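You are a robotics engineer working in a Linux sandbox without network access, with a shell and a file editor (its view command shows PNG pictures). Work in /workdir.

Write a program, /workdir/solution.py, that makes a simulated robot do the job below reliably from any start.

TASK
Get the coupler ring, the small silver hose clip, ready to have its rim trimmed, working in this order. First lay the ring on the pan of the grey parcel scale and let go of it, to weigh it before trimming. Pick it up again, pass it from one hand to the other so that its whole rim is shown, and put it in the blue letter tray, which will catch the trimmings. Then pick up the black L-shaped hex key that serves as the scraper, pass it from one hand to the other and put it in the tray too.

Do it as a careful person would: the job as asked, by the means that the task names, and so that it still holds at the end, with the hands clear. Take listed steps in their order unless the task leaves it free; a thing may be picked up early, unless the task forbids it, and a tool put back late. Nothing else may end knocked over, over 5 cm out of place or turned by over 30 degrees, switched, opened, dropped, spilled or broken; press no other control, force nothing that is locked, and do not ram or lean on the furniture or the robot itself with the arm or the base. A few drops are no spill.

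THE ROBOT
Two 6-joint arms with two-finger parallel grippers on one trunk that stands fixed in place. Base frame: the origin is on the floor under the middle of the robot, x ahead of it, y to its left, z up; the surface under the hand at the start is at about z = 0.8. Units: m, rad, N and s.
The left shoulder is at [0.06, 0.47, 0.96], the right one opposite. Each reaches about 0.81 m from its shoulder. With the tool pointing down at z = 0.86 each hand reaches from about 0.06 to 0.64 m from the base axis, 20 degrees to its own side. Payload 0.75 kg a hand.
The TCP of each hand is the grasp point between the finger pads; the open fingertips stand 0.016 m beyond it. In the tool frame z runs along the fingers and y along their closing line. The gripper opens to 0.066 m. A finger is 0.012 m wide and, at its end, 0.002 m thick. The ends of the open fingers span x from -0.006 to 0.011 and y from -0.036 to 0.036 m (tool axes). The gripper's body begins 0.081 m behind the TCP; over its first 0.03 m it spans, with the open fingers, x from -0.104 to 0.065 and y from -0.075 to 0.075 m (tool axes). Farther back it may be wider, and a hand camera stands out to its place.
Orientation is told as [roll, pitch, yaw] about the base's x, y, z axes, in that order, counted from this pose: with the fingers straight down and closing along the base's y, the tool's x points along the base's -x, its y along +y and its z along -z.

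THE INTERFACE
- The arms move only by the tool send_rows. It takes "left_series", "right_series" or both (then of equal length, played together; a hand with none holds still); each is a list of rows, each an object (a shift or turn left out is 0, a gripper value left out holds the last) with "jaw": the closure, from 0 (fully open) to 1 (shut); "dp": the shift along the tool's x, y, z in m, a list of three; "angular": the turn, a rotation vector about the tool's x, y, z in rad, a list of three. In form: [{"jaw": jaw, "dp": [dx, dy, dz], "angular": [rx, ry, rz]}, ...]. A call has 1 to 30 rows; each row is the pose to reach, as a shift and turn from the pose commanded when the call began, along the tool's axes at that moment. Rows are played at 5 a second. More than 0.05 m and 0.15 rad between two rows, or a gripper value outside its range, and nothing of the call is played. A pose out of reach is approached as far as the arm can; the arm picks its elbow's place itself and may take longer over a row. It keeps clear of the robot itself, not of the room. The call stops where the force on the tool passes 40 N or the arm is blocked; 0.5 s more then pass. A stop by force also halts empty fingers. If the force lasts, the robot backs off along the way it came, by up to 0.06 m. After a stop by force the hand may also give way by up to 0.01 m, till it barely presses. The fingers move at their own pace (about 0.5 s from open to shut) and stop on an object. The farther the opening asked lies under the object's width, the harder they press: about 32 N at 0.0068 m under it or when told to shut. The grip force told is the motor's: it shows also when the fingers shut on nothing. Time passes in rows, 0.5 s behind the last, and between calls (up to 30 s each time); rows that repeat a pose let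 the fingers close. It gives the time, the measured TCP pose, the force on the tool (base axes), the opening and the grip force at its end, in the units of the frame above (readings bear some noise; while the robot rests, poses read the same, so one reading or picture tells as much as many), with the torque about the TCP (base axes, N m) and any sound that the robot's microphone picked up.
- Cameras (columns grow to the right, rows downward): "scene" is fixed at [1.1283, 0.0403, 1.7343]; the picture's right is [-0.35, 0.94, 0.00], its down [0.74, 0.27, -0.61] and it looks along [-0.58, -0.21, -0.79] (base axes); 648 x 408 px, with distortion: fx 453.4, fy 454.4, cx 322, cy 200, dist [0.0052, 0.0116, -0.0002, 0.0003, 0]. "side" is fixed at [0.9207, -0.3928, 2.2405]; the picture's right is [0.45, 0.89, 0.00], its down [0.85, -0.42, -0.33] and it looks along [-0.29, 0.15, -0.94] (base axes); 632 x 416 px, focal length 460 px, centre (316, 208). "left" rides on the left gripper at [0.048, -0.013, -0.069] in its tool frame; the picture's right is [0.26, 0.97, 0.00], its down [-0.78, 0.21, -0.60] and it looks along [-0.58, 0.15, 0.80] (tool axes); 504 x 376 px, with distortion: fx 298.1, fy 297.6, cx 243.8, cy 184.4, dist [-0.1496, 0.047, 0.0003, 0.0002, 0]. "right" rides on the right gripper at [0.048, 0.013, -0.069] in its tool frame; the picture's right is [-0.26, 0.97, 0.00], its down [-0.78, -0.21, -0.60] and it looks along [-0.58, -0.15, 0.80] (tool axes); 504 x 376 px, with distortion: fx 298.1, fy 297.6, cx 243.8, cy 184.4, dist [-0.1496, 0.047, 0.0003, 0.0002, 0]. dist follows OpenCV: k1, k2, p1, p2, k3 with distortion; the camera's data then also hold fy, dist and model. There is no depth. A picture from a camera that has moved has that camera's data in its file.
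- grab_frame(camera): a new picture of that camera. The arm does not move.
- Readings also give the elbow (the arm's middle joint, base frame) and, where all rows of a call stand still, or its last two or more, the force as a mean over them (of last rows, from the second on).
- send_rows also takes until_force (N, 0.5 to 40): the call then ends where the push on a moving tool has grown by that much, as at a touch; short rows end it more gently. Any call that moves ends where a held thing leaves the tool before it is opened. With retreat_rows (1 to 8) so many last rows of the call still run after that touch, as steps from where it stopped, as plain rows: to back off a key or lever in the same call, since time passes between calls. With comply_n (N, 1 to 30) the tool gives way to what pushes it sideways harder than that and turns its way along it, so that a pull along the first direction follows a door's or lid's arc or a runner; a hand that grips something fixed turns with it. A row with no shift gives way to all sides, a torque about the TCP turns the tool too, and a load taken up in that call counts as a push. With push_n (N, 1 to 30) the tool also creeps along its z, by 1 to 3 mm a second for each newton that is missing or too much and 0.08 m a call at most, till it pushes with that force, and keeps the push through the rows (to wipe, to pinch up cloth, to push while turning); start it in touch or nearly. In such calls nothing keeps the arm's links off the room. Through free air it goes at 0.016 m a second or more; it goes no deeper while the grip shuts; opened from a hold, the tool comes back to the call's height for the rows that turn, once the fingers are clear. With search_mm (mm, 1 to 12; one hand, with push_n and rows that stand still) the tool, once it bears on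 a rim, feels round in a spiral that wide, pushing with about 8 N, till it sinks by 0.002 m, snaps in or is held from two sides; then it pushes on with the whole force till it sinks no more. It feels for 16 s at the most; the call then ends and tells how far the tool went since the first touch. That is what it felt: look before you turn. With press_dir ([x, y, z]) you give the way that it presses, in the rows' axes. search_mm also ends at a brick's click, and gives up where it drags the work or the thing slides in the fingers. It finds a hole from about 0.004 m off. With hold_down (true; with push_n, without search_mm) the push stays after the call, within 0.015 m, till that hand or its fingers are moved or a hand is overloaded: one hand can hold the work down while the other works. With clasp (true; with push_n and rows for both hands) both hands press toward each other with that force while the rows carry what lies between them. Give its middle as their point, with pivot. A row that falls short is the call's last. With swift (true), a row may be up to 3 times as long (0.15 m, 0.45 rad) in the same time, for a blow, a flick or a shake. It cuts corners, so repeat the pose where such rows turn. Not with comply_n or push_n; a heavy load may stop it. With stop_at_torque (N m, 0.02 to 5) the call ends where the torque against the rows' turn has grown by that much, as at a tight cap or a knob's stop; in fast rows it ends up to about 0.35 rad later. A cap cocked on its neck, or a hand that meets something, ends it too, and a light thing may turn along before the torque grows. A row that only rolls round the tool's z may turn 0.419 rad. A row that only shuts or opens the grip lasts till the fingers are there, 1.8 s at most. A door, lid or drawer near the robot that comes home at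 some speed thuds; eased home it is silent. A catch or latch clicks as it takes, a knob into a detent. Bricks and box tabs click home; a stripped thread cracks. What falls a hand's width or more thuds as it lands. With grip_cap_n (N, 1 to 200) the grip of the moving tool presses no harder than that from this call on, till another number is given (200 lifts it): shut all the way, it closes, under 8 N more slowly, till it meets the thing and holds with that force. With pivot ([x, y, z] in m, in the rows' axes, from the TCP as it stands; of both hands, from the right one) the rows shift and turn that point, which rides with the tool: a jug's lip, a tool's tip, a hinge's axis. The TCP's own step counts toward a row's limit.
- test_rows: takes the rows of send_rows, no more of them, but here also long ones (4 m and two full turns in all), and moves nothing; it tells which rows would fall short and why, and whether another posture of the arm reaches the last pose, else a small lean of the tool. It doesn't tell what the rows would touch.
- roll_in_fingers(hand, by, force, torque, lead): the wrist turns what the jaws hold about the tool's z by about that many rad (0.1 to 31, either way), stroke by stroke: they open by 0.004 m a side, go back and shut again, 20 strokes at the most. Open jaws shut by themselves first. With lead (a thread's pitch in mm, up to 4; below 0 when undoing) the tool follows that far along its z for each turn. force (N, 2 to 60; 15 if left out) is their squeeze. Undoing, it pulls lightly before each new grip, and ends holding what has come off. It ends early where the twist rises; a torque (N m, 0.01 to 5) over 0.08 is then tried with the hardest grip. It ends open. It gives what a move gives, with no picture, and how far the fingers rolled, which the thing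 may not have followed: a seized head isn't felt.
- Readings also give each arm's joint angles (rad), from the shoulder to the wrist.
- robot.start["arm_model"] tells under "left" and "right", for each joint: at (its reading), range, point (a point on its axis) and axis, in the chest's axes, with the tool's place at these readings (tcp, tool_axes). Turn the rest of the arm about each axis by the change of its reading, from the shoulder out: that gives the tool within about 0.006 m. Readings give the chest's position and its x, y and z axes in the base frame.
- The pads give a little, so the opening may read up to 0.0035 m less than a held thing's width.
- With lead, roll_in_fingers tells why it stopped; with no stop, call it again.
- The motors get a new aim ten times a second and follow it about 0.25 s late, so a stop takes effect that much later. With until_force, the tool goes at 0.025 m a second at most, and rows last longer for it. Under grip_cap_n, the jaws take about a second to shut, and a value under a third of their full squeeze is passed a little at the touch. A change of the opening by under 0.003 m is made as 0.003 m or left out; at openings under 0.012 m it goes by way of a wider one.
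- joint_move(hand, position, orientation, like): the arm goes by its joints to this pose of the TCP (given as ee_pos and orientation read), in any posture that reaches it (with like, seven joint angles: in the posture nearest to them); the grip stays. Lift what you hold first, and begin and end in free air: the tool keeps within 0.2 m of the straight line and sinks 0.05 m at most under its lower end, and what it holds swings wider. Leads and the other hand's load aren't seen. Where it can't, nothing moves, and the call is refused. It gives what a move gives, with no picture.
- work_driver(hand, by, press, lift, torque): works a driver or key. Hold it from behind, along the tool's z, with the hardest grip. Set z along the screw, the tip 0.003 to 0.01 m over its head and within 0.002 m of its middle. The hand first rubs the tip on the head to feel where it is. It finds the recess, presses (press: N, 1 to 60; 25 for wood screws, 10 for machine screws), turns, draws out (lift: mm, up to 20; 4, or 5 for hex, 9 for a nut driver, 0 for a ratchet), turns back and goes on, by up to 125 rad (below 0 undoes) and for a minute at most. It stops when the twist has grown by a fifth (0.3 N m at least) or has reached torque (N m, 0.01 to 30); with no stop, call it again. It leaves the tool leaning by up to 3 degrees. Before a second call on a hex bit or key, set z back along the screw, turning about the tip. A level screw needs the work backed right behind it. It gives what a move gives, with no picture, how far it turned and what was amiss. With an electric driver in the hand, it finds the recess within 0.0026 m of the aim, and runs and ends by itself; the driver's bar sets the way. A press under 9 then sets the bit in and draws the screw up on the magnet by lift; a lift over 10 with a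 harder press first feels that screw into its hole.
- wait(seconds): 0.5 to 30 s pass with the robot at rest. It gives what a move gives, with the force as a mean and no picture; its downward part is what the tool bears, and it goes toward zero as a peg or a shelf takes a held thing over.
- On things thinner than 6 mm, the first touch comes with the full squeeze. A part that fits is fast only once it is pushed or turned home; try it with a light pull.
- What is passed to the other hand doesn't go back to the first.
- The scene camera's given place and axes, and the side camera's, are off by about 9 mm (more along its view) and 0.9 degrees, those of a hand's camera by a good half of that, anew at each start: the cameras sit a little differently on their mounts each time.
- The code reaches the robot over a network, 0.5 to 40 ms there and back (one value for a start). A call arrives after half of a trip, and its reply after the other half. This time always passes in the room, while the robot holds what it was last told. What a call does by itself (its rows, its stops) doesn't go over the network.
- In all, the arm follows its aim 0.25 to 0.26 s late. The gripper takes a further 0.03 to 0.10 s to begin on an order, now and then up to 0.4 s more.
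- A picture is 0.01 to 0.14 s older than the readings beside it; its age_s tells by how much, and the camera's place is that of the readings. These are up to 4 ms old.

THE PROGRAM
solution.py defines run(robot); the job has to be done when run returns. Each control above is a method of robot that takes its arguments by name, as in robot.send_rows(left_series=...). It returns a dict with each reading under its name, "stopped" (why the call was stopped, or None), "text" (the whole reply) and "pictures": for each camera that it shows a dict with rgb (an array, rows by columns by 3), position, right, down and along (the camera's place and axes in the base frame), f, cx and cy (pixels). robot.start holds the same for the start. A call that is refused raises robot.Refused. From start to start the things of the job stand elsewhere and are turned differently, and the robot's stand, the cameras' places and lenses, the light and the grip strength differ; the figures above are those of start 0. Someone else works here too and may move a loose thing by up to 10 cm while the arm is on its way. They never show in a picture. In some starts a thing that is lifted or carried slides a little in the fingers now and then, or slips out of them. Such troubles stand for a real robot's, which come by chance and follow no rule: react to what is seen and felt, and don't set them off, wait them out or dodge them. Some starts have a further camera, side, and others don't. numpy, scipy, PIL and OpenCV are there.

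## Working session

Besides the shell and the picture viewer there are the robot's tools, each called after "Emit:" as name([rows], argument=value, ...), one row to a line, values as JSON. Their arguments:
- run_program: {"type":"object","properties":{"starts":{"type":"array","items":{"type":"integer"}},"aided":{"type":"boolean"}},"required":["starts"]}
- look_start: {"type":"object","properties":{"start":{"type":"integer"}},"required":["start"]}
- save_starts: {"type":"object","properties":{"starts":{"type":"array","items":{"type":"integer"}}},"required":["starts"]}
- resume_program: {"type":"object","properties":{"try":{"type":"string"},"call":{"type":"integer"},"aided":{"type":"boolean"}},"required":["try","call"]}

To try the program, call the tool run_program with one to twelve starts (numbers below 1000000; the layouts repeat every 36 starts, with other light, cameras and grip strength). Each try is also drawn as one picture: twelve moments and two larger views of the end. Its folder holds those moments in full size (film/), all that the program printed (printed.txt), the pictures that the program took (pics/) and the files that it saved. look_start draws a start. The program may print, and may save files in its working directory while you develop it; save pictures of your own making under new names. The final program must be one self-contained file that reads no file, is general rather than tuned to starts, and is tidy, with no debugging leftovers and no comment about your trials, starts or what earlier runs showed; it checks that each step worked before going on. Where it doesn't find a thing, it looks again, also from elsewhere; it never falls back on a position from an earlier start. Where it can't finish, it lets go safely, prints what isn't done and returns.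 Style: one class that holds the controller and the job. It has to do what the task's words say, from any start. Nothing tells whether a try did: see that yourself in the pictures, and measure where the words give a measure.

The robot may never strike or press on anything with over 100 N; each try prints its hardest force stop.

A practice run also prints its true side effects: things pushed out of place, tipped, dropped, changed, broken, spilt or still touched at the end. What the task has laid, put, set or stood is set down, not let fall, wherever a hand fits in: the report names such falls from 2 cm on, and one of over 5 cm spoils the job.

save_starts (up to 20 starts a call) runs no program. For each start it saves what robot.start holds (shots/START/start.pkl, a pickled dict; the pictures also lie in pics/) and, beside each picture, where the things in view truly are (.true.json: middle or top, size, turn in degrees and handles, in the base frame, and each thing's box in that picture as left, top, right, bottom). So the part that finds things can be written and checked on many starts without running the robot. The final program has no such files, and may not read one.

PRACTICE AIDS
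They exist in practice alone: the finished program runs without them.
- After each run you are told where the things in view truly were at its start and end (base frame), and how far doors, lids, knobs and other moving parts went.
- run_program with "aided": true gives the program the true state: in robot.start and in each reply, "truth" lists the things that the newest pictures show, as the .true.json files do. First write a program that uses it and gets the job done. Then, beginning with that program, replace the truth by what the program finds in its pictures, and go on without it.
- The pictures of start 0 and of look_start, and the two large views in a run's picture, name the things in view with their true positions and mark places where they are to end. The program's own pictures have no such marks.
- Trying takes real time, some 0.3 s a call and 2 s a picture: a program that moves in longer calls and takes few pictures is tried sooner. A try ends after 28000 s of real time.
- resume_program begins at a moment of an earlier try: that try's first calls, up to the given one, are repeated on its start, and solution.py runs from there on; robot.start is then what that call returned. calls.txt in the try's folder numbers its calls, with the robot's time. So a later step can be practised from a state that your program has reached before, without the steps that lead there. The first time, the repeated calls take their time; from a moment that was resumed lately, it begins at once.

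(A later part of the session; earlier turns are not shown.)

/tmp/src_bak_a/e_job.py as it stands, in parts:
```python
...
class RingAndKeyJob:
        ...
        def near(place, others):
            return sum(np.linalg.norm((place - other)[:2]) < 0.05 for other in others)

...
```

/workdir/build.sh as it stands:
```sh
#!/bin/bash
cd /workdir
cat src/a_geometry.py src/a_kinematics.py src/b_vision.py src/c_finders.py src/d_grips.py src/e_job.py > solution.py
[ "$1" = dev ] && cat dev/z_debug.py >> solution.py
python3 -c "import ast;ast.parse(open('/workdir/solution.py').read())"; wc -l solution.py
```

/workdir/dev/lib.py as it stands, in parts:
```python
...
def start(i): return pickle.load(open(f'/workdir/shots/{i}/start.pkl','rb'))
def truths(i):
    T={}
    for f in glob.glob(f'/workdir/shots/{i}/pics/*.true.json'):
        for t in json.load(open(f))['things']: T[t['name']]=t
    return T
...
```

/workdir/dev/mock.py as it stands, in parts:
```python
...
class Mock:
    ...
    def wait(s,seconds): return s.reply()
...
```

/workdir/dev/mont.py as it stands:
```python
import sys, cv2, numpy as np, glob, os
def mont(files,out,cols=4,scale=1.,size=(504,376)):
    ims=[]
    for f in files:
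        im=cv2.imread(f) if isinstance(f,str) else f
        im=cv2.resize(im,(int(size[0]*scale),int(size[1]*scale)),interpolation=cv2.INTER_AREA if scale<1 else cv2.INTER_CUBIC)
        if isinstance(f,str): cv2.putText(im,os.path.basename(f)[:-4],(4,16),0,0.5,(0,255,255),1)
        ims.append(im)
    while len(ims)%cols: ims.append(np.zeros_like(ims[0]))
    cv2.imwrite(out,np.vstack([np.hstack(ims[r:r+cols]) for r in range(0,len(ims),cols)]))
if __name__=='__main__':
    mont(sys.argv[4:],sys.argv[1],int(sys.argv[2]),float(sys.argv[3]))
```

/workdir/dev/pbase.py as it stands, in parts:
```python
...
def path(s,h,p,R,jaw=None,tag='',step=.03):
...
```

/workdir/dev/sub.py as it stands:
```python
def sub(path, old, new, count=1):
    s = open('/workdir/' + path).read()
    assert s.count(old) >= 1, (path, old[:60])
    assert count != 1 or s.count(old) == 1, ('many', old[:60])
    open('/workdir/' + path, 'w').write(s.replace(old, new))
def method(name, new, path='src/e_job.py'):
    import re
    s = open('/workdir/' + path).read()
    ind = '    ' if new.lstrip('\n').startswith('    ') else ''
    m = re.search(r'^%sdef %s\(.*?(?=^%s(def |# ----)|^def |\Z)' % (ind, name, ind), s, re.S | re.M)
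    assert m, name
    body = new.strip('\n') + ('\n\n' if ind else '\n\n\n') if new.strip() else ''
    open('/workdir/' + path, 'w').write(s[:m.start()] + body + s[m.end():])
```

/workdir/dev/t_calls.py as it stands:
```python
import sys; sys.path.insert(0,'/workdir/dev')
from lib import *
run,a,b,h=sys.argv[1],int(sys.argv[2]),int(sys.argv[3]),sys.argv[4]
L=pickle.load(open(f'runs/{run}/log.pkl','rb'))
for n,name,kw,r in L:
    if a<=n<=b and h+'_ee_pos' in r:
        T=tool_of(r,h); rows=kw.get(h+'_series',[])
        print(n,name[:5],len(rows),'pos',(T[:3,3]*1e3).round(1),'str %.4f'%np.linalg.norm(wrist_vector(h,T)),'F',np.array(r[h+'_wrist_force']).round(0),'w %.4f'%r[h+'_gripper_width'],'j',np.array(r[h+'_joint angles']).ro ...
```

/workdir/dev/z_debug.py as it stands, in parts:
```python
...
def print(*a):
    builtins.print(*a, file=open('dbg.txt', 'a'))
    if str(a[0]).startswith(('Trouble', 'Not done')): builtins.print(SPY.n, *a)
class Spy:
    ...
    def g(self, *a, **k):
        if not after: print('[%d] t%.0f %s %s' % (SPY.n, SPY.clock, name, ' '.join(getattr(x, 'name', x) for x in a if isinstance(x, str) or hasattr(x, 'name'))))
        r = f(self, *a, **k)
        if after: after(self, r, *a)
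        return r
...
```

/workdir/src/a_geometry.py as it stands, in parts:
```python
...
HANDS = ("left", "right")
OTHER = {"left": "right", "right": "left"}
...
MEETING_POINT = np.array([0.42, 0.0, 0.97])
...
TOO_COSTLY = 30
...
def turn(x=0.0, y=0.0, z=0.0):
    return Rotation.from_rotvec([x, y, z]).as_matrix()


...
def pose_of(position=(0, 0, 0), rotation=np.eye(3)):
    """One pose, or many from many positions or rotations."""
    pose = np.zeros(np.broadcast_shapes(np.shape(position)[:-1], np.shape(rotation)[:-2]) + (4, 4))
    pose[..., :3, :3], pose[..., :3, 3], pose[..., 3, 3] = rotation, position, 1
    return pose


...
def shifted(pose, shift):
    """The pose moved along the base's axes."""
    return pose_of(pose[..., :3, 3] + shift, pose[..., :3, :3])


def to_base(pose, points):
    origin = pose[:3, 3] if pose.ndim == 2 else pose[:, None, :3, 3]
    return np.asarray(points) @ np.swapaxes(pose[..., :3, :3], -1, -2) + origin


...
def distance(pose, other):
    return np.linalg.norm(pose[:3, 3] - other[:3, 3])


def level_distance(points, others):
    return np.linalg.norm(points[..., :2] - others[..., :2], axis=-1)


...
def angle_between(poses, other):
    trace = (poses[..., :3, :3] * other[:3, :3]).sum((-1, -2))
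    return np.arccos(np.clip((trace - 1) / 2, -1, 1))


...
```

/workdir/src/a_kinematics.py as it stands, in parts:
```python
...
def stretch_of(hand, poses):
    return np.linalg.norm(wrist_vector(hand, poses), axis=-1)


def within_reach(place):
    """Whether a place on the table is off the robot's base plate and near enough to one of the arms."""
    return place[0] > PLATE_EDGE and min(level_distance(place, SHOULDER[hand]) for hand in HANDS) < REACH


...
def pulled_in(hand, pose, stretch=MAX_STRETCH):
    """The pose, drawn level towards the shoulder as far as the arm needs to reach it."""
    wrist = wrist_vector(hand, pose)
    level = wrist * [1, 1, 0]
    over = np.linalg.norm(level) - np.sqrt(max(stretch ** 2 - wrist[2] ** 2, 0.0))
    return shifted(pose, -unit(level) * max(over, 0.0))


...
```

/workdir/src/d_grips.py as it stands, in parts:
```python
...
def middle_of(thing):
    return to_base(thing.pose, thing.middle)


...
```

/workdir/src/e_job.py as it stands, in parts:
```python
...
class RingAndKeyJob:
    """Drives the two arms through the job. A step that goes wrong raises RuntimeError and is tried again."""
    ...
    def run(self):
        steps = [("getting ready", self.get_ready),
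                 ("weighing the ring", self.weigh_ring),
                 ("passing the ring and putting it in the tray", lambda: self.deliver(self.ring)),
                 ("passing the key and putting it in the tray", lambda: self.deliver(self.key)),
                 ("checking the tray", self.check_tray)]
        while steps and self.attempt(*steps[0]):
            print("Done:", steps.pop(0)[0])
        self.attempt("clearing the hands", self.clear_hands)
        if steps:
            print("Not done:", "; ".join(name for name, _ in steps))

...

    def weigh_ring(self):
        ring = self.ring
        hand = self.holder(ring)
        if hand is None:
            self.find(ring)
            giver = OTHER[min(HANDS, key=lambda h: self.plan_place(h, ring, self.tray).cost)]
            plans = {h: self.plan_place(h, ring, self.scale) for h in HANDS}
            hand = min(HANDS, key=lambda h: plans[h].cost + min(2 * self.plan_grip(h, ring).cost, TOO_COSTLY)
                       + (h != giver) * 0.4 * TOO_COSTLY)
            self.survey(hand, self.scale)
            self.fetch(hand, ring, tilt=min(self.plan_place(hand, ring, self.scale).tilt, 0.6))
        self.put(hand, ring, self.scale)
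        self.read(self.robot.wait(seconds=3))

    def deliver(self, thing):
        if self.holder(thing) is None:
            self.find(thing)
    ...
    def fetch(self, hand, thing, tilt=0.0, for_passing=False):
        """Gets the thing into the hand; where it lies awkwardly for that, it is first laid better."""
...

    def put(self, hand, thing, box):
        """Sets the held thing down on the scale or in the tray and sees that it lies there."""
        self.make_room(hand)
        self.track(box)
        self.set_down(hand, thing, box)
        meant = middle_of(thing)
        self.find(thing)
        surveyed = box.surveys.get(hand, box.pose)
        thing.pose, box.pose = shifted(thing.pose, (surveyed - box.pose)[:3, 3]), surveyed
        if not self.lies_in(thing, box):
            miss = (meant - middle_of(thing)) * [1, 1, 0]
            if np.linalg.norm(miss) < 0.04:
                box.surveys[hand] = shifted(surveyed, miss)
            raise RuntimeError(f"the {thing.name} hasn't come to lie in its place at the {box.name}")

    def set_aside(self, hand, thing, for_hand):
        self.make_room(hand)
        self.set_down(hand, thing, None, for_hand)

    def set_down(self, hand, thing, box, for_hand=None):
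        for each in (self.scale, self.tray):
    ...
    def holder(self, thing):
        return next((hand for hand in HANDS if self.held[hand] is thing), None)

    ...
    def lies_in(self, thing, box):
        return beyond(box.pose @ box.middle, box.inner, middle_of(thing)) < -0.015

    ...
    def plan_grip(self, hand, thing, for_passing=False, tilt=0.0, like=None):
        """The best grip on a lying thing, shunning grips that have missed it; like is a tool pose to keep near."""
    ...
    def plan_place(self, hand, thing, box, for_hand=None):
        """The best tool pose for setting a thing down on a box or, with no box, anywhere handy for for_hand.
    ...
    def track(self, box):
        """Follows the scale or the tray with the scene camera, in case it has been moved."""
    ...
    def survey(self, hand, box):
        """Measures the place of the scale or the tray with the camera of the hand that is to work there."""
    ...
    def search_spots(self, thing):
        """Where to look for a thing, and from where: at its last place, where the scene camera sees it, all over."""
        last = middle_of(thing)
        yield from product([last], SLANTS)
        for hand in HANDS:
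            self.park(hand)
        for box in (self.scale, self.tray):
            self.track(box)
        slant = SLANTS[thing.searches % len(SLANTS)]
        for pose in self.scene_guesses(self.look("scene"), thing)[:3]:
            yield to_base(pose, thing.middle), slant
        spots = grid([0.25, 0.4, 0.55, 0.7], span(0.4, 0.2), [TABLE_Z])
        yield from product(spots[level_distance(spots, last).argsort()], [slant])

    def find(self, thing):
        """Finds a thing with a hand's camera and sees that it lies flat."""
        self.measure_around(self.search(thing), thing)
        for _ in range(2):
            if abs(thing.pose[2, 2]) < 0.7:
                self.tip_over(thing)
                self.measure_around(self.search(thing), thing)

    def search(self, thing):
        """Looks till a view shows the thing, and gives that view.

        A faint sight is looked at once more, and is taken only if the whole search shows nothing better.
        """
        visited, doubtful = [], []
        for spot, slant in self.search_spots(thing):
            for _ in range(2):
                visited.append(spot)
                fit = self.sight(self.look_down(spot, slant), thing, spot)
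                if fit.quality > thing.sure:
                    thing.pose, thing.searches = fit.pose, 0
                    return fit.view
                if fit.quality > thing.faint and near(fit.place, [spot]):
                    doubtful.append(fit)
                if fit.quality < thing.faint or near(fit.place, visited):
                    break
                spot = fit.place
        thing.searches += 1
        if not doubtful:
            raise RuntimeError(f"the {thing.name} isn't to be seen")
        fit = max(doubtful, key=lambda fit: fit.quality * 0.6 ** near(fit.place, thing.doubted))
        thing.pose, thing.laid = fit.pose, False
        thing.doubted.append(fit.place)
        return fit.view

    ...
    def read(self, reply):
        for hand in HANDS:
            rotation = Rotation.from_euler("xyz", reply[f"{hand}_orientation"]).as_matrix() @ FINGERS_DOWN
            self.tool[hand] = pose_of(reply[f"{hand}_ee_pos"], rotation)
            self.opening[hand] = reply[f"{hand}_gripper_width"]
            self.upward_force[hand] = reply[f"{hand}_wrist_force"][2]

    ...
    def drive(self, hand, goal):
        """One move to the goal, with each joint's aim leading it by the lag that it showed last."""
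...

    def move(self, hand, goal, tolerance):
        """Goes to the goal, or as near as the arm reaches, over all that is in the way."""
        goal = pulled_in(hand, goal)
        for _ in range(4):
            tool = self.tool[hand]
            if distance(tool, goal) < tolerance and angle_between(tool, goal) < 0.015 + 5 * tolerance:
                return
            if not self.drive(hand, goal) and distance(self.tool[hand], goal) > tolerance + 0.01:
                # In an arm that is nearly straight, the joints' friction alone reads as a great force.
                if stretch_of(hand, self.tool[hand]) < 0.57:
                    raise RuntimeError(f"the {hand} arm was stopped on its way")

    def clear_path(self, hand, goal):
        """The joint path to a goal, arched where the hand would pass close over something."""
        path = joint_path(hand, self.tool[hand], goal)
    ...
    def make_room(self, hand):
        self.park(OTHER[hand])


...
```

```bash
cd /workdir && python3 dev/mont.py v/a.png 3 1 runs/027_start252/ov_{115,174,176,178,184}.jpg runs/027_start239/$(ls runs/027_start239 | grep ov_ | tail -1); python3 dev/t_calls.py 027_start262 84 104 left; python3 dev/t_calls.py 027_start262 180 191 left; sed -n 70,95p <(grep -v "box tray\|box scale" runs/027_start262/dbg.txt) | cut -c1-120 | grep -v '!!'
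```

```text
84 send_ 1 pos [ 264.7 -252.7  833.1] str 0.5973 F [-2.  5.  6.] w 0.0661 j [ 1.269  1.211  0.529  0.192  0.529 -0.248] 
85 send_ 1 pos [ 265.1 -253.9  832.8] str 0.5973 F [  2. -10.   7.] w 0.0661 j [ 1.269  1.213  0.531  0.195  0.513 -0.251] 
86 send_ 1 pos [ 264.9 -253.7  832.4] str 0.5973 F [ 4. -9.  2.] w 0.0659 j [ 1.269  1.213  0.531  0.197  0.515 -0.241] 
87 send_ 1 pos [ 262.8 -253.5  832. ] str 0.5971 F [  6. -18.   2.] w 0.0409 j [ 1.272  1.211  0.532  0.194  0.518 -0.243] 
88 send_ 6 pos [ 263.1 -247.5  852.7] str 0.5982 F [-2.  4. -9.] w 0.0409 j [ 1.267  1.176  0.51   0.173  0.625 -0.227] 
89 send_ 4 pos [ 263.3 -246.8  850. ] str 0.5981 F [  6. -18.   0.] w 0.0409 j [ 1.267  1.175  0.522  0.173  0.618 -0.229] stopped in row 4 (le
90 joint 0 pos [ 263.4 -245.3  843.3] str 0.5978 F [-2.  6.  4.] w 0.0409 j [ 1.267  1.183  0.522  0.171  0.62  -0.229] 
91 send_ 5 pos [ 263.8 -249.4  855.4] str 0.5986 F [ 1.  2. -8.] w 0.0409 j [ 1.269  1.175  0.51   0.168  0.613 -0.223] 
92 send_ 4 pos [ 262.4 -245.9  849.7] str 0.5976 F [  5. -19.   0.] w 0.0409 j [ 1.269  1.171  0.525  0.169  0.623 -0.222] stopped in row 4 (le
93 joint 0 pos [ 262.3 -245.1  843.5] str 0.5977 F [ 0. -3.  4.] w 0.0409 j [ 1.269  1.18   0.527  0.169  0.621 -0.223] 
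94 send_ 8 pos [ 275.5 -230.7  854.4] str 0.5930 F [-10.  27.   2.] w 0.0409 j [ 1.239  1.112  0.609  0.209  0.641 -0.279] stopped in row 4 (le
95 joint 0 pos [ 273.6 -230.   846.7] str 0.5934 F [-3.  6.  4.] w 0.0409 j [ 1.241  1.124  0.606  0.206  0.646 -0.278] 
96 send_ 8 pos [ 284.8 -219.2  854.4] str 0.5902 F [-7. 19.  4.] w 0.0409 j [ 1.215  1.086  0.649  0.239  0.667 -0.325] stopped in row 3 (le
97 joint 0 pos [ 284.4 -217.9  848. ] str 0.5901 F [-2.  3.  4.] w 0.0409 j [ 1.215  1.093  0.649  0.237  0.668 -0.323] 
98 send_ 7 pos [ 299.6 -209.7  866.6] str 0.5884 F [-4.  8.  4.] w 0.0409 j [ 1.185  1.051  0.675  0.276  0.688 -0.377] stopped in row 4 (le
99 joint 0 pos [ 298.8 -208.7  859.2] str 0.5885 F [ 0. -1.  4.] w 0.0409 j [ 1.185  1.059  0.675  0.274  0.689 -0.375] 
100 send_ 6 pos [ 314.2 -201.8  867.2] str 0.5850 F [-10.  20.   1.] w 0.0409 j [ 1.157  1.03   0.719  0.311  0.661 -0.424] stopped in row 3 (le
101 joint 0 pos [ 311.7 -200.9  860.3] str 0.5843 F [ 4. -8.  5.] w 0.0409 j [ 1.159  1.035  0.728  0.314  0.658 -0.433] 
102 send_ 6 pos [ 308.  -192.9  907.8] str 0.5862 F [-2.  4. -9.] w 0.0409 j [ 1.159  0.958  0.705  0.274  0.784 -0.386] 
103 send_ 2 pos [ 307.6 -193.2  920.6] str 0.5845 F [  9. -20.   4.] w 0.0409 j [ 1.159  0.93   0.728  0.281  0.766 -0.386] stopped in row 2 (le
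104 joint 0 pos [ 307.6 -192.3  914.3] str 0.5845 F [ 2. -3.  4.] w 0.0409 j [ 1.159  0.937  0.728  0.279  0.768 -0.386] 
181 send_ 14 pos [488.8 -12.4 963.6] str 0.5971 F [-19.  29.  -6.] w 0.0657 j [ 0.99   0.923  0.536 -0.503  1.335 -2.147] 
183 send_ 20 pos [515.   13.2 955.7] str 0.5961 F [-17.  24.  -6.] w 0.0657 j [ 0.897  0.909  0.557 -0.374  1.314 -1.634] stopped in row 7 (le
184 joint 0 pos [514.4  13.  950.9] str 0.5959 F [-1.  1.  3.] w 0.0657 j [ 0.899  0.915  0.559 -0.375  1.314 -1.635] 
185 send_ 20 pos [525.8  26.6 944. ] str 0.5947 F [-21.  25.  -8.] w 0.0657 j [ 0.852  0.909  0.579 -0.311  1.302 -1.386] stopped in row 5 (le
186 joint 0 pos [525.5  26.2 938.7] str 0.5946 F [-3.  5.  2.] w 0.0657 j [ 0.853  0.916  0.581 -0.312  1.299 -1.389] 
187 send_ 18 pos [532.2  36.7 934. ] str 0.5922 F [-24.  24.  -6.] w 0.0657 j [ 0.822  0.899  0.621 -0.269  1.274 -1.206] stopped in row 4 (le
188 joint 0 pos [531.9  36.8 930.1] str 0.5924 F [ 5. -6.  7.] w 0.0657 j [ 0.822  0.906  0.621 -0.271  1.276 -1.21 ] 
189 send_ 18 pos [540.4  48.4 925.4] str 0.5911 F [-11.  11.  -3.] w 0.0657 j [ 0.785  0.899  0.642 -0.223  1.264 -1.021] stopped in row 4 (le
190 joint 0 pos [540.   48.8 920.8] str 0.5905 F [0. 1. 3.] w 0.0657 j [ 0.787  0.906  0.642 -0.223  1.264 -1.021] 
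[141] t231 find key
  [145] sight key q 0.13 sup 0.77 shown 0.58 at [0.549 0.621 0.803] off [-71.  43.   1.]
  [147] sight key q 0.21 sup 0.64 shown 0.65 at [0.525 0.658 0.803] off [-24.  37.  -0.]
  [149] sight key q 0.15 sup 0.80 shown 0.49 at [0.725 0.616 0.805] off [106.  37.   3.]
  [151] sight key q 0.15 sup 0.43 shown 1.00 at [0.769 0.626 0.804] off [44. 10. -1.]
  [153] sight key q 0.34 sup 0.68 shown 1.00 at [0.722 0.505 0.803] off [103. -73.   1.]
  [155] sight key q 0.28 sup 0.61 shown 1.00 at [0.715 0.625 0.807] off [ -7. 119.   3.]
  [161] sight key q 0.16 sup 0.58 shown 0.82 at [0.565 0.62  0.804] off [-55.  41.   1.]
  [162] sight key q 0.15 sup 0.79 shown 0.57 at [0.549 0.622 0.804] off [-83.   4.   2.]
  [164] sight key q 0.13 sup 0.52 shown 0.83 at [0.566 0.578 0.803] off [-67.  40.   0.]
  [166] sight key q 0.04 sup 0.46 shown 1.00 at [0.469 0.454 0.804] off [-81.  54.   4.]
  [168] sight key q 0.02 sup 0.38 shown 0.40 at [0.57  0.512 0.803] off [-130.  112.    3.]
  [170] sight key q 0.01 sup 0.23 shown 1.00 at [0.358 0.495 0.804] off [-42.  95.   4.]
  [172] sight key q 0.00 sup 0.68 shown 0.47 at [0.745 0.004 0.802] off [ 195. -196.    2.]
  [174] sight key q 0.00 sup 0.00 shown 0.00 at [0.908 0.211 0.802] off [208.  11.   2.]
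  [176] sight key q 0.00 sup 0.58 shown 0.97 at [0.152 0.467 0.805] off [-98.  67.   5.]
  [178] sight key q 0.00 sup 0.00 shown 0.00 at [0.607 0.309 0.802] off [207. 109.   2.]
  [180] sight key q 0.02 sup 0.55 shown 0.85 at [0.195 0.18  0.797] off [-55. -20.  -3.]
  [182] sight key q 0.03 sup 0.50 shown 0.78 at [ 0.557 -0.183  0.803] off [   7. -183.    3.]
    (move took 8 calls, left 98.7 mm of 30.0)
  [191] sight key q 0.00 sup 0.22 shown 0.36 at [0.896 0.033 0.801] off [196.  33.   1.]
  [193] sight key q 0.88 sup 0.88 shown 1.00 at [ 0.223 -0.075  0.799] off [-177.  -75.   -1.]
```

View /workdir/v/a.png

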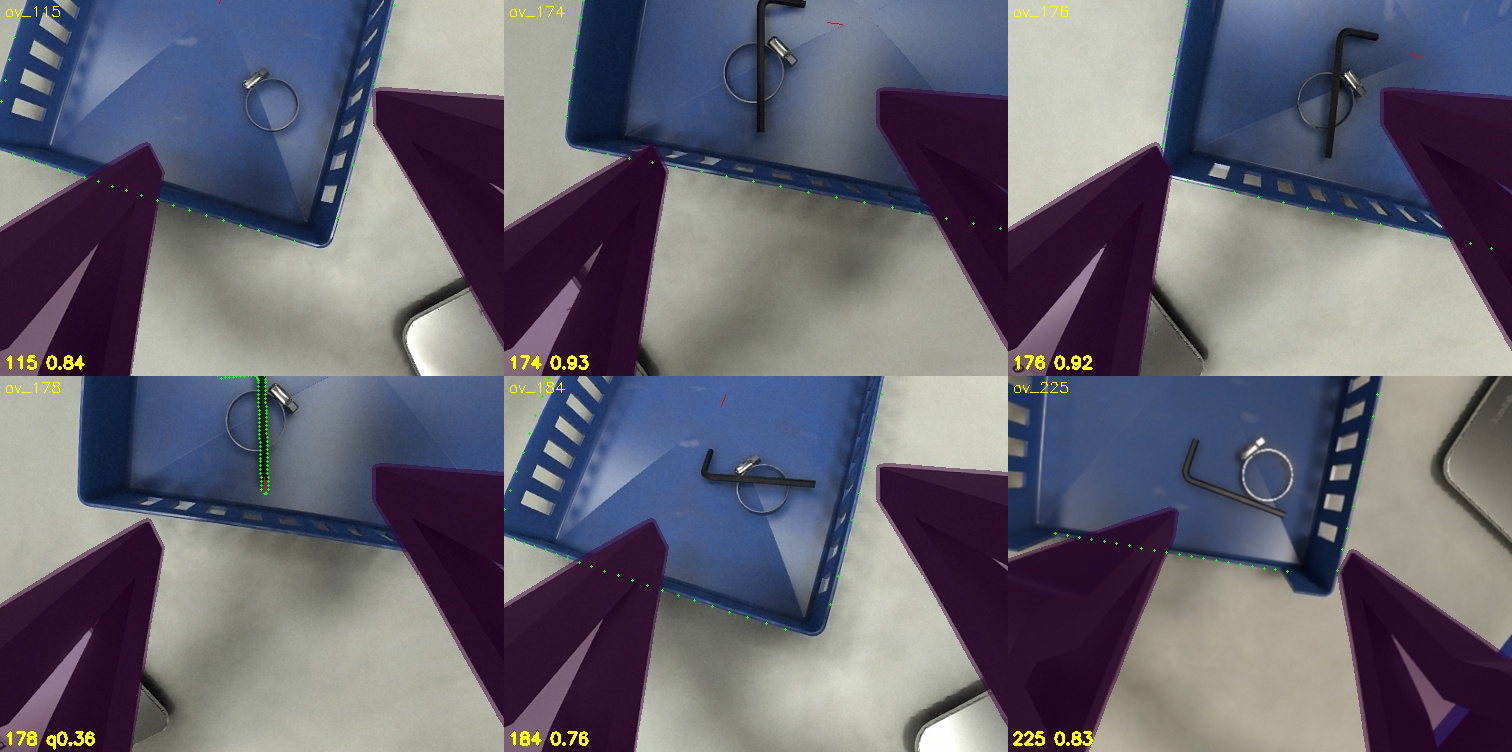

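```bash
cd /workdir && grep -v "box tray\|box scale" runs/027_start239/dbg.txt | cut -c1-170 | sed -n 1,30p; python3 dev/t_calls.py 027_start239 20 31 right; python3 dev/mont.py v/a.png 3 1 $(ls runs/027_start239/ov_0{1,2,3}*.jpg | sed -n 3,8p)
```

```text
[7] t14 survey left tray
    box now [0.717 0.1  ]
[8] t14 survey right scale
    box now [ 0.358 -0.01 ]
Done: getting ready
[11] t22 find ring
  [14] sight ring q 0.56 sup 0.62 shown 1.00 at [0.293 0.226 0.805] off [35.  6. -1.]
[14] t28 survey right scale
    box now [ 0.358 -0.01 ]
[14] t28 pick_up right ring
  [18] look_closer ring sup 0.47 shown 1.00 moved [ 5.9 -7.3  1.6] rot [ 2.  0. -1.] hturn -5
  [20] look_closer ring sup 0.36 shown 1.00 moved [ 0.  -2.1 -0.2] rot [ 0. -0.  0.] hturn -4
  [22] look_closer ring sup 0.34 shown 1.00 moved [ 0.4 -1.6 -0.6] rot [1. 1. 0.] hturn -8
  [29] touched, off goal mm [1.6 1.6 2.4] tilt 40
Trouble in weighing the ring: the right hand shut to 0.0000 m, so not on the ring
[30] t56 recover 
[33] t61 find ring
  [37] sight ring q 0.59 sup 0.68 shown 1.00 at [0.296 0.249 0.8  ] off [-3. 35. -7.]
[37] t69 survey left scale
    box now [ 0.366 -0.035]
[39] t80 pick_up left ring
  [41] look_closer ring sup 0.60 shown 1.00 moved [-1.9  1.6 -0.3] rot [-0. -0.  0.] hturn 0
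  [43] look_closer ring sup 0.60 shown 1.00 moved [-0.6  1.9 -0.4] rot [-1. -1. -0.] hturn -0
  [45] look_closer ring sup 0.63 shown 1.00 moved [-0.3  0.8 -0.7] rot [-1. -2. -0.] hturn -0
  [52] touched, off goal mm [ 2.2 -1.7  1.2] tilt 5
  [53] grasp w 0.0410 in hand [ 3.5 -0.  11. ]
  [56] look_at_hold ring sup 0.69 shown 0.78 moved [-2.7  0.6  0.2] rot [-3. -1. -0.] hturn -0
[56] t98 put left ring scale
  place cost 0.2 tilt 4 at [ 0.378 -0.029  0.835]
  [59] look_at_hold ring sup 0.66 shown 0.78 moved [-0. -0. -0.] rot [ 0.  0. -0.] hturn -0
21 send_ 4 pos [290.9 204.8 830.4] str 0.5871 F [-11. -31.   2.] w 0.0659 j [ 1.269  1.089  0.693 -0.161  0.681  0.239] 
23 send_ 2 pos [297.4 210.7 829.6] str 0.5944 F [-12. -33.   3.] w 0.0659 j [ 1.26   1.143  0.588 -0.138  0.724  0.213] 
24 send_ 1 pos [297.6 210.9 825.2] str 0.5941 F [1. 7. 4.] w 0.0659 j [ 1.26   1.148  0.59  -0.138  0.716  0.213] 
25 send_ 1 pos [297.5 210.6 821.5] str 0.5934 F [ 3. 12.  8.] w 0.0659 j [ 1.26   1.15   0.6   -0.14   0.702  0.213] 
26 send_ 1 pos [297.8 210.8 821.3] str 0.5930 F [-1. -4.  9.] w 0.0659 j [ 1.26   1.148  0.609 -0.147  0.691  0.225] 
27 send_ 1 pos [297.8 210.8 821.2] str 0.5930 F [-2. -7. 11.] w 0.0659 j [ 1.26   1.148  0.609 -0.148  0.691  0.227] 
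28 send_ 1 pos [298.2 212.  821.3] str 0.5926 F [ 4. 14. 14.] w 0.0655 j [ 1.26   1.148  0.613 -0.152  0.677  0.229] 
29 send_ 1 pos [298.2 211.5 821.3] str 0.5927 F [2. 4. 5.] w 0.0659 j [ 1.26   1.147  0.614 -0.152  0.679  0.237] 
30 send_ 1 pos [293.7 210.2 817. ] str 0.5920 F [-0.  3.  3.] w 0.0000 j [ 1.265  1.147  0.623 -0.143  0.684  0.23 ] 
31 send_ 1 pos [300.8 208.1 818. ] str 0.5922 F [ 7. 19.  7.] w 0.0158 j [ 1.257  1.145  0.623 -0.15   0.684  0.227] 
```

View /workdir/v/a.png

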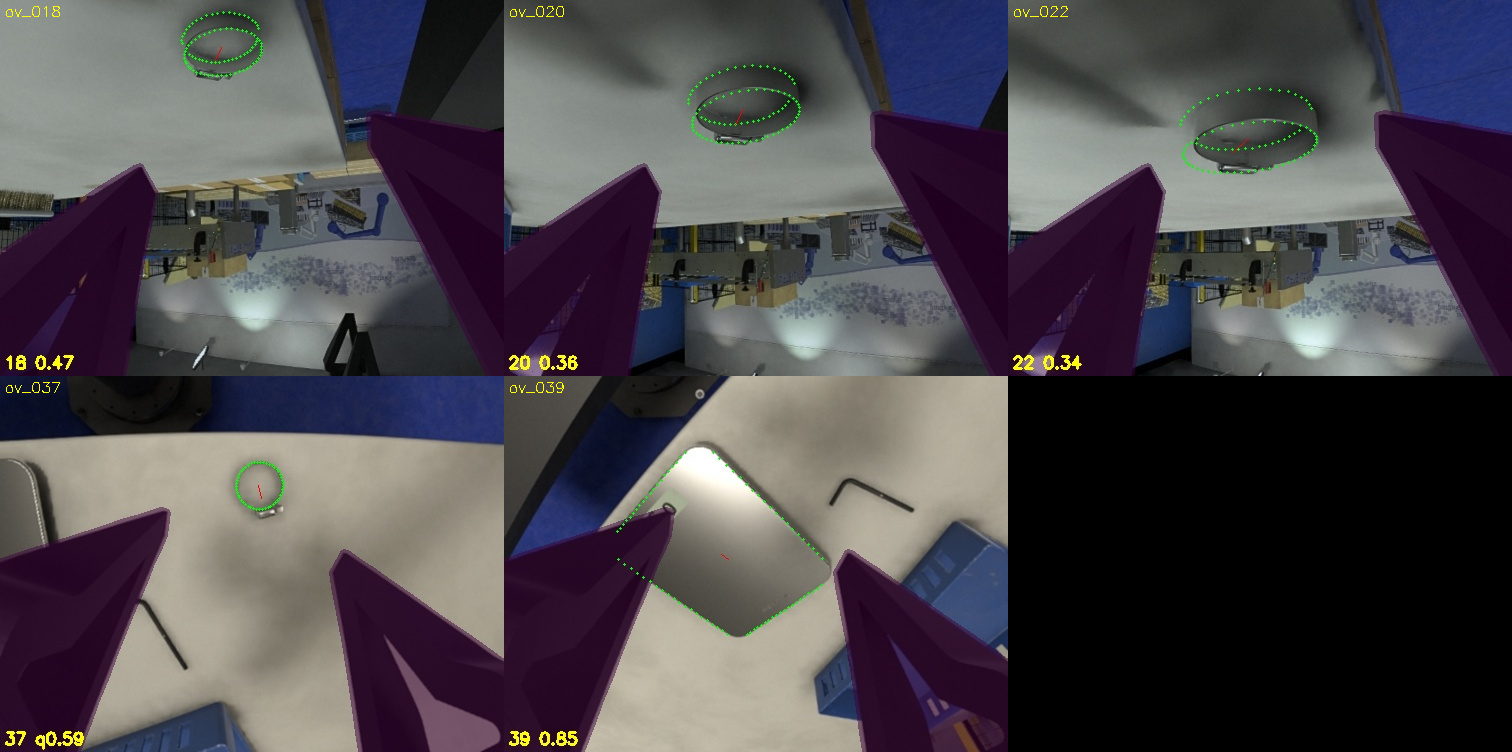

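```bash
cd /workdir && cat > dev/t_weigh.py <<'EOF'
exec(open('/workdir/dev/lib.py').read())
class R:
    Refused=KeyError
for i in range(36):
    r=R(); r.start=start(i); T=truths(i); j=RingAndKeyJob(r)
    T.setdefault('parcel scale',dict(centre=list(np.array(T['parcel scale pan']['top'])-[.018,0,0]),yaw=T['parcel scale pan']['yaw']))
    t=T['hose clip']; k=T['hex key']
    j.ring.pose=pose_of([*t['centre'][:2],.806],turn(z=np.radians(t['yaw']-90)))@pose_of([-.0035,0,0]); j.key.pose=pose_of([*k['centre'][:2],.8025],turn(z=np.radians(k['yaw'])))@pose_of([-.0475,-.0155,0])
    t=T['parcel scale']; j.scale.pose=pose_of(list(t['centre'][:2])+[.8],turn(z=np.radians(t['yaw']+90)))
    t=T['rack letter tray']; j.tray.pose=pose_of(t['top'][:2]+[.8],turn(z=np.radians(t['yaw']+90)))
    ring=j.ring; tr={h:j.plan_place(h,ring,j.tray) for h in HANDS}
    giver=OTHER[min(HANDS,key=lambda h:tr[h].cost)]
    pl={h:j.plan_place(h,ring,j.scale) for h in HANDS}; g={h:j.plan_grip(h,ring) for h in HANDS}
    c={h:pl[h].cost+min(2*g[h].cost,30)+12*(h!=giver) for h in HANDS}
    print(i,'giver',giver[0],'weigher',min(c,key=c.get)[0],' '.join('| %s grip %5.1f t%3.0f pan %5.1f t%3.0f tray %5.1f'%(h[0],min(g[h].cost,999),np.degrees(g[h].tilt),min(pl[h].cost,999),np.degrees(pl[h].tilt),min(999,tr[h].cost)) for h in HANDS))
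EOF
python3 dev/t_weigh.py
```

```text
0 giver l weigher l | l grip   0.0 t -0 pan  10.2 t 48 tray 999.0 | r grip   0.0 t -0 pan   0.0 t  0 tray   6.0
1 giver l weigher l | l grip   0.9 t -0 pan   0.8 t 16 tray   3.8 | r grip   0.9 t -0 pan   0.0 t  0 tray   0.8
2 giver l weigher l | l grip   0.0 t -0 pan   7.8 t 48 tray 999.0 | r grip   1.1 t 20 pan   0.0 t  0 tray   3.6
3 giver l weigher l | l grip   0.1 t -0 pan   6.0 t 44 tray 241.3 | r grip   0.1 t -0 pan   0.0 t  0 tray   6.4
4 giver l weigher l | l grip   0.0 t -0 pan   8.3 t 48 tray 214.6 | r grip   6.2 t 30 pan   0.0 t  0 tray   6.6
5 giver l weigher l | l grip   4.3 t -0 pan   2.2 t 28 tray   5.9 | r grip   5.2 t  5 pan   0.0 t  0 tray   1.4
6 giver r weigher l | l grip   0.0 t -0 pan   0.0 t  0 tray   6.6 | r grip 999.0 t 50 pan   0.0 t  0 tray 999.0
7 giver r weigher l | l grip   0.0 t -0 pan   0.2 t  8 tray   0.5 | r grip 999.0 t 50 pan   0.0 t  0 tray 350.3
8 giver l weigher l | l grip   0.0 t -0 pan   2.5 t 28 tray  85.5 | r grip   7.3 t 40 pan   0.0 t  0 tray   5.9
9 giver l weigher l | l grip   0.0 t -0 pan   2.8 t 32 tray  30.7 | r grip   2.2 t 30 pan   0.0 t  0 tray   1.4
10 giver l weigher l | l grip   0.0 t -0 pan  12.9 t 52 tray 230.0 | r grip   2.0 t 25 pan   0.0 t  0 tray   2.1
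11 giver l weigher l | l grip   0.1 t  5 pan   9.1 t 48 tray 208.1 | r grip   1.0 t 20 pan   0.0 t  0 tray   2.0
12 giver l weigher l | l grip   0.0 t -0 pan   7.1 t 44 tray 196.8 | r grip   3.0 t 30 pan   0.0 t  0 tray   1.8
13 giver l weigher r | l grip   0.0 t -0 pan 220.6 t 52 tray 999.0 | r grip   0.0 t -0 pan   0.0 t  0 tray   0.5
14 giver r weigher l | l grip   0.0 t -0 pan   0.0 t  0 tray   1.7 | r grip 999.0 t 50 pan   0.0 t  4 tray 999.0
15 giver r weigher r | l grip   0.0 t -0 pan   0.8 t 16 tray   0.4 | r grip   0.9 t 15 pan   0.0 t  0 tray  11.1
16 giver l weigher l | l grip   0.0 t -0 pan   3.5 t 36 tray 186.8 | r grip   3.7 t 35 pan   0.0 t  0 tray   1.5
17 giver l weigher l | l grip   0.0 t -0 pan   2.7 t 28 tray  20.2 | r grip   4.7 t 40 pan   0.0 t  0 tray   5.9
18 giver l weigher l | l grip   0.1 t -0 pan   8.1 t 48 tray 376.3 | r grip   0.1 t -0 pan   0.0 t  0 tray   6.6
19 giver r weigher r | l grip   0.5 t 10 pan   1.0 t 20 tray   0.2 | r grip   1.4 t 15 pan   0.0 t  0 tray   9.1
20 giver l weigher l | l grip   0.0 t -0 pan   3.7 t 36 tray  43.5 | r grip   1.5 t 20 pan   0.0 t  0 tray   3.2
21 giver l weigher l | l grip   0.0 t -0 pan   6.2 t 44 tray 999.0 | r grip   0.1 t  5 pan   0.0 t  0 tray   0.5
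22 giver l weigher l | l grip   0.0 t -0 pan   5.1 t 40 tray 999.0 | r grip   0.0 t -0 pan   0.0 t  0 tray   3.1
23 giver r weigher r | l grip   0.0 t -0 pan   0.0 t  4 tray   1.9 | r grip   5.9 t 45 pan   0.0 t  0 tray 232.3
24 giver r weigher r | l grip   3.9 t-20 pan   0.2 t  8 tray   0.2 | r grip   6.1 t 20 pan   0.0 t  0 tray  44.3
25 giver l weigher l | l grip   0.0 t -0 pan   6.4 t 44 tray 498.6 | r grip   4.5 t 40 pan   0.0 t  0 tray   1.2
26 giver r weigher l | l grip   0.0 t -0 pan   0.0 t  0 tray   6.6 | r grip 999.0 t 50 pan   0.0 t  0 tray  33.3
27 giver l weigher l | l grip   0.0 t -0 pan   4.4 t 40 tray 180.8 | r grip   0.2 t 10 pan   0.0 t  0 tray   0.2
28 giver l weigher l | l grip   0.0 t -0 pan   3.7 t 36 tray  16.6 | r grip   0.0 t -0 pan   0.0 t  0 tray   0.0
29 giver r weigher l | l grip   0.0 t -0 pan   0.0 t  0 tray   6.3 | r grip   8.0 t 30 pan   0.0 t  0 tray 999.0
30 giver l weigher l | l grip   1.0 t 20 pan   9.1 t 48 tray  95.0 | r grip   0.0 t -0 pan   0.0 t  0 tray   5.7
31 giver l weigher l | l grip   0.0 t -0 pan   1.9 t 24 tray 999.0 | r grip   1.6 t 25 pan   0.0 t  0 tray   2.1
32 giver l weigher l | l grip   0.0 t -0 pan   0.3 t  8 tray  16.9 | r grip 999.0 t 50 pan   0.0 t  0 tray   0.8
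33 giver l weigher l | l grip   0.0 t -0 pan   3.3 t 32 tray 999.0 | r grip   3.0 t 35 pan   0.0 t  0 tray   3.5
34 giver l weigher l | l grip   0.0 t -0 pan   0.2 t  8 tray   6.3 | r grip   6.6 t 45 pan   0.0 t  0 tray   1.8
35 giver r weigher l | l grip   0.0 t -0 pan   0.3 t  8 tray   0.0 | r grip  10.5 t 50 pan   0.0 t  0 tray  74.8
```

```bash
cd /workdir && cat > /tmp/edit8.py <<'EOF'
import sys; sys.path.insert(0,'/workdir/dev')
from sub import sub, method
method('weigh_ring','''
    def weigh_ring(self):
        ring = self.ring
        hand = self.holder(ring)
        if hand is None:
            self.find(ring)
            # The hand that is to pass the ring on weighs it too, unless it would have to take it at a steep tilt.
            giver = OTHER[min(HANDS, key=lambda h: self.plan_place(h, ring, self.tray).cost)]
            grips = {h: self.plan_grip(h, ring) for h in HANDS}
            hand = min(HANDS, key=lambda h: self.plan_place(h, ring, self.scale).cost
                       + min(2 * grips[h].cost, TOO_COSTLY) + (h != giver or grips[h].tilt > 0.6) * 0.4 * TOO_COSTLY)
            self.survey(hand, self.scale)
            self.fetch(hand, ring, tilt=min(self.plan_place(hand, ring, self.scale).tilt, 0.6))
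        self.put(hand, ring, self.scale)
        self.read(self.robot.wait(seconds=3))
''')
method('put','''
    def put(self, hand, thing, box):
        """Sets the held thing down on the scale or in the tray and sees that it lies there."""
        self.make_room(hand)
        self.track(box)
        self.set_down(hand, thing, box)
        laid = thing.pose
        self.find(thing)
        surveyed = box.surveys.get(hand, box.pose)
        thing.pose, box.pose = shifted(thing.pose, (surveyed - box.pose)[:3, 3]), surveyed
        miss = (to_base(laid, thing.middle) - middle_of(thing)) * [1, 1, 0]
        # A small miss tells how differently the hand reads places down there, not that the thing has moved.
        stayed = np.linalg.norm(miss) < 0.04
        if not self.lies_in(thing, box):
            if stayed:
                box.surveys[hand] = shifted(surveyed, miss)
            raise RuntimeError(f"the {thing.name} hasn't come to lie in its place at the {box.name}")
        if stayed:
            thing.pose = shifted(thing.pose, miss)
''')
sub('src/e_job.py','''        yield from product(spots[level_distance(spots, last).argsort()], [slant])
''','''        order = (level_distance(spots, last) + 2 * level_distance(spots, MEETING_POINT)).argsort()
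        yield from product(spots[order], [slant])
''')
sub('src/e_job.py','''                if fit.quality < thing.faint or near(fit.place, visited):
''','''                if fit.quality < thing.faint or near(fit.place, visited) or not within_reach(fit.place):
''')
method('move','''
    def move(self, hand, goal, tolerance):
        """Goes to the goal, or as near as the arm reaches, over all that is in the way."""
        goal, tries = pulled_in(hand, goal), 4
        while tries > 0:
            tool = self.tool[hand]
            if distance(tool, goal) < tolerance and angle_between(tool, goal) < 0.015 + 5 * tolerance:
                return
            stopped = not self.drive(hand, goal) and distance(self.tool[hand], goal) > tolerance + 0.01
            # In an arm that is nearly straight, the joints' friction alone reads as a great force.
            if stopped and stretch_of(hand, self.tool[hand]) < 0.57:
                raise RuntimeError(f"the {hand} arm was stopped on its way")
            tries -= 0.4 if stopped and distance(tool, self.tool[hand]) > 0.006 else 1
''')
EOF
python3 /tmp/edit8.py; ./build.sh dev && python3 dev/names.py && python3 dev/mock.py 3 | tail -5;  python3 dev/mock.py 23 | tail -5; python3 dev/mock.py 0 | tail -5; awk 'length>120' src/*.py
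```

```text
1712 solution.py
undefined set()
no such attr set() unused methods set()
unused set()
long lines 12
3 calls 185 ['ring laid by left on 0.818', 'ring passed', 'ring laid by right on 0.804', 'key passed', 'key laid by right on 0.804']
23 calls 210 ['ring laid by left on 0.818', 'ring passed', 'ring laid by left on 0.804', 'key laid by left on 0.818', 'key passed', 'key laid by left on 0.804']
0 calls 185 ['ring laid by left on 0.818', 'ring passed', 'ring laid by right on 0.804', 'key passed', 'key laid by right on 0.804']
```

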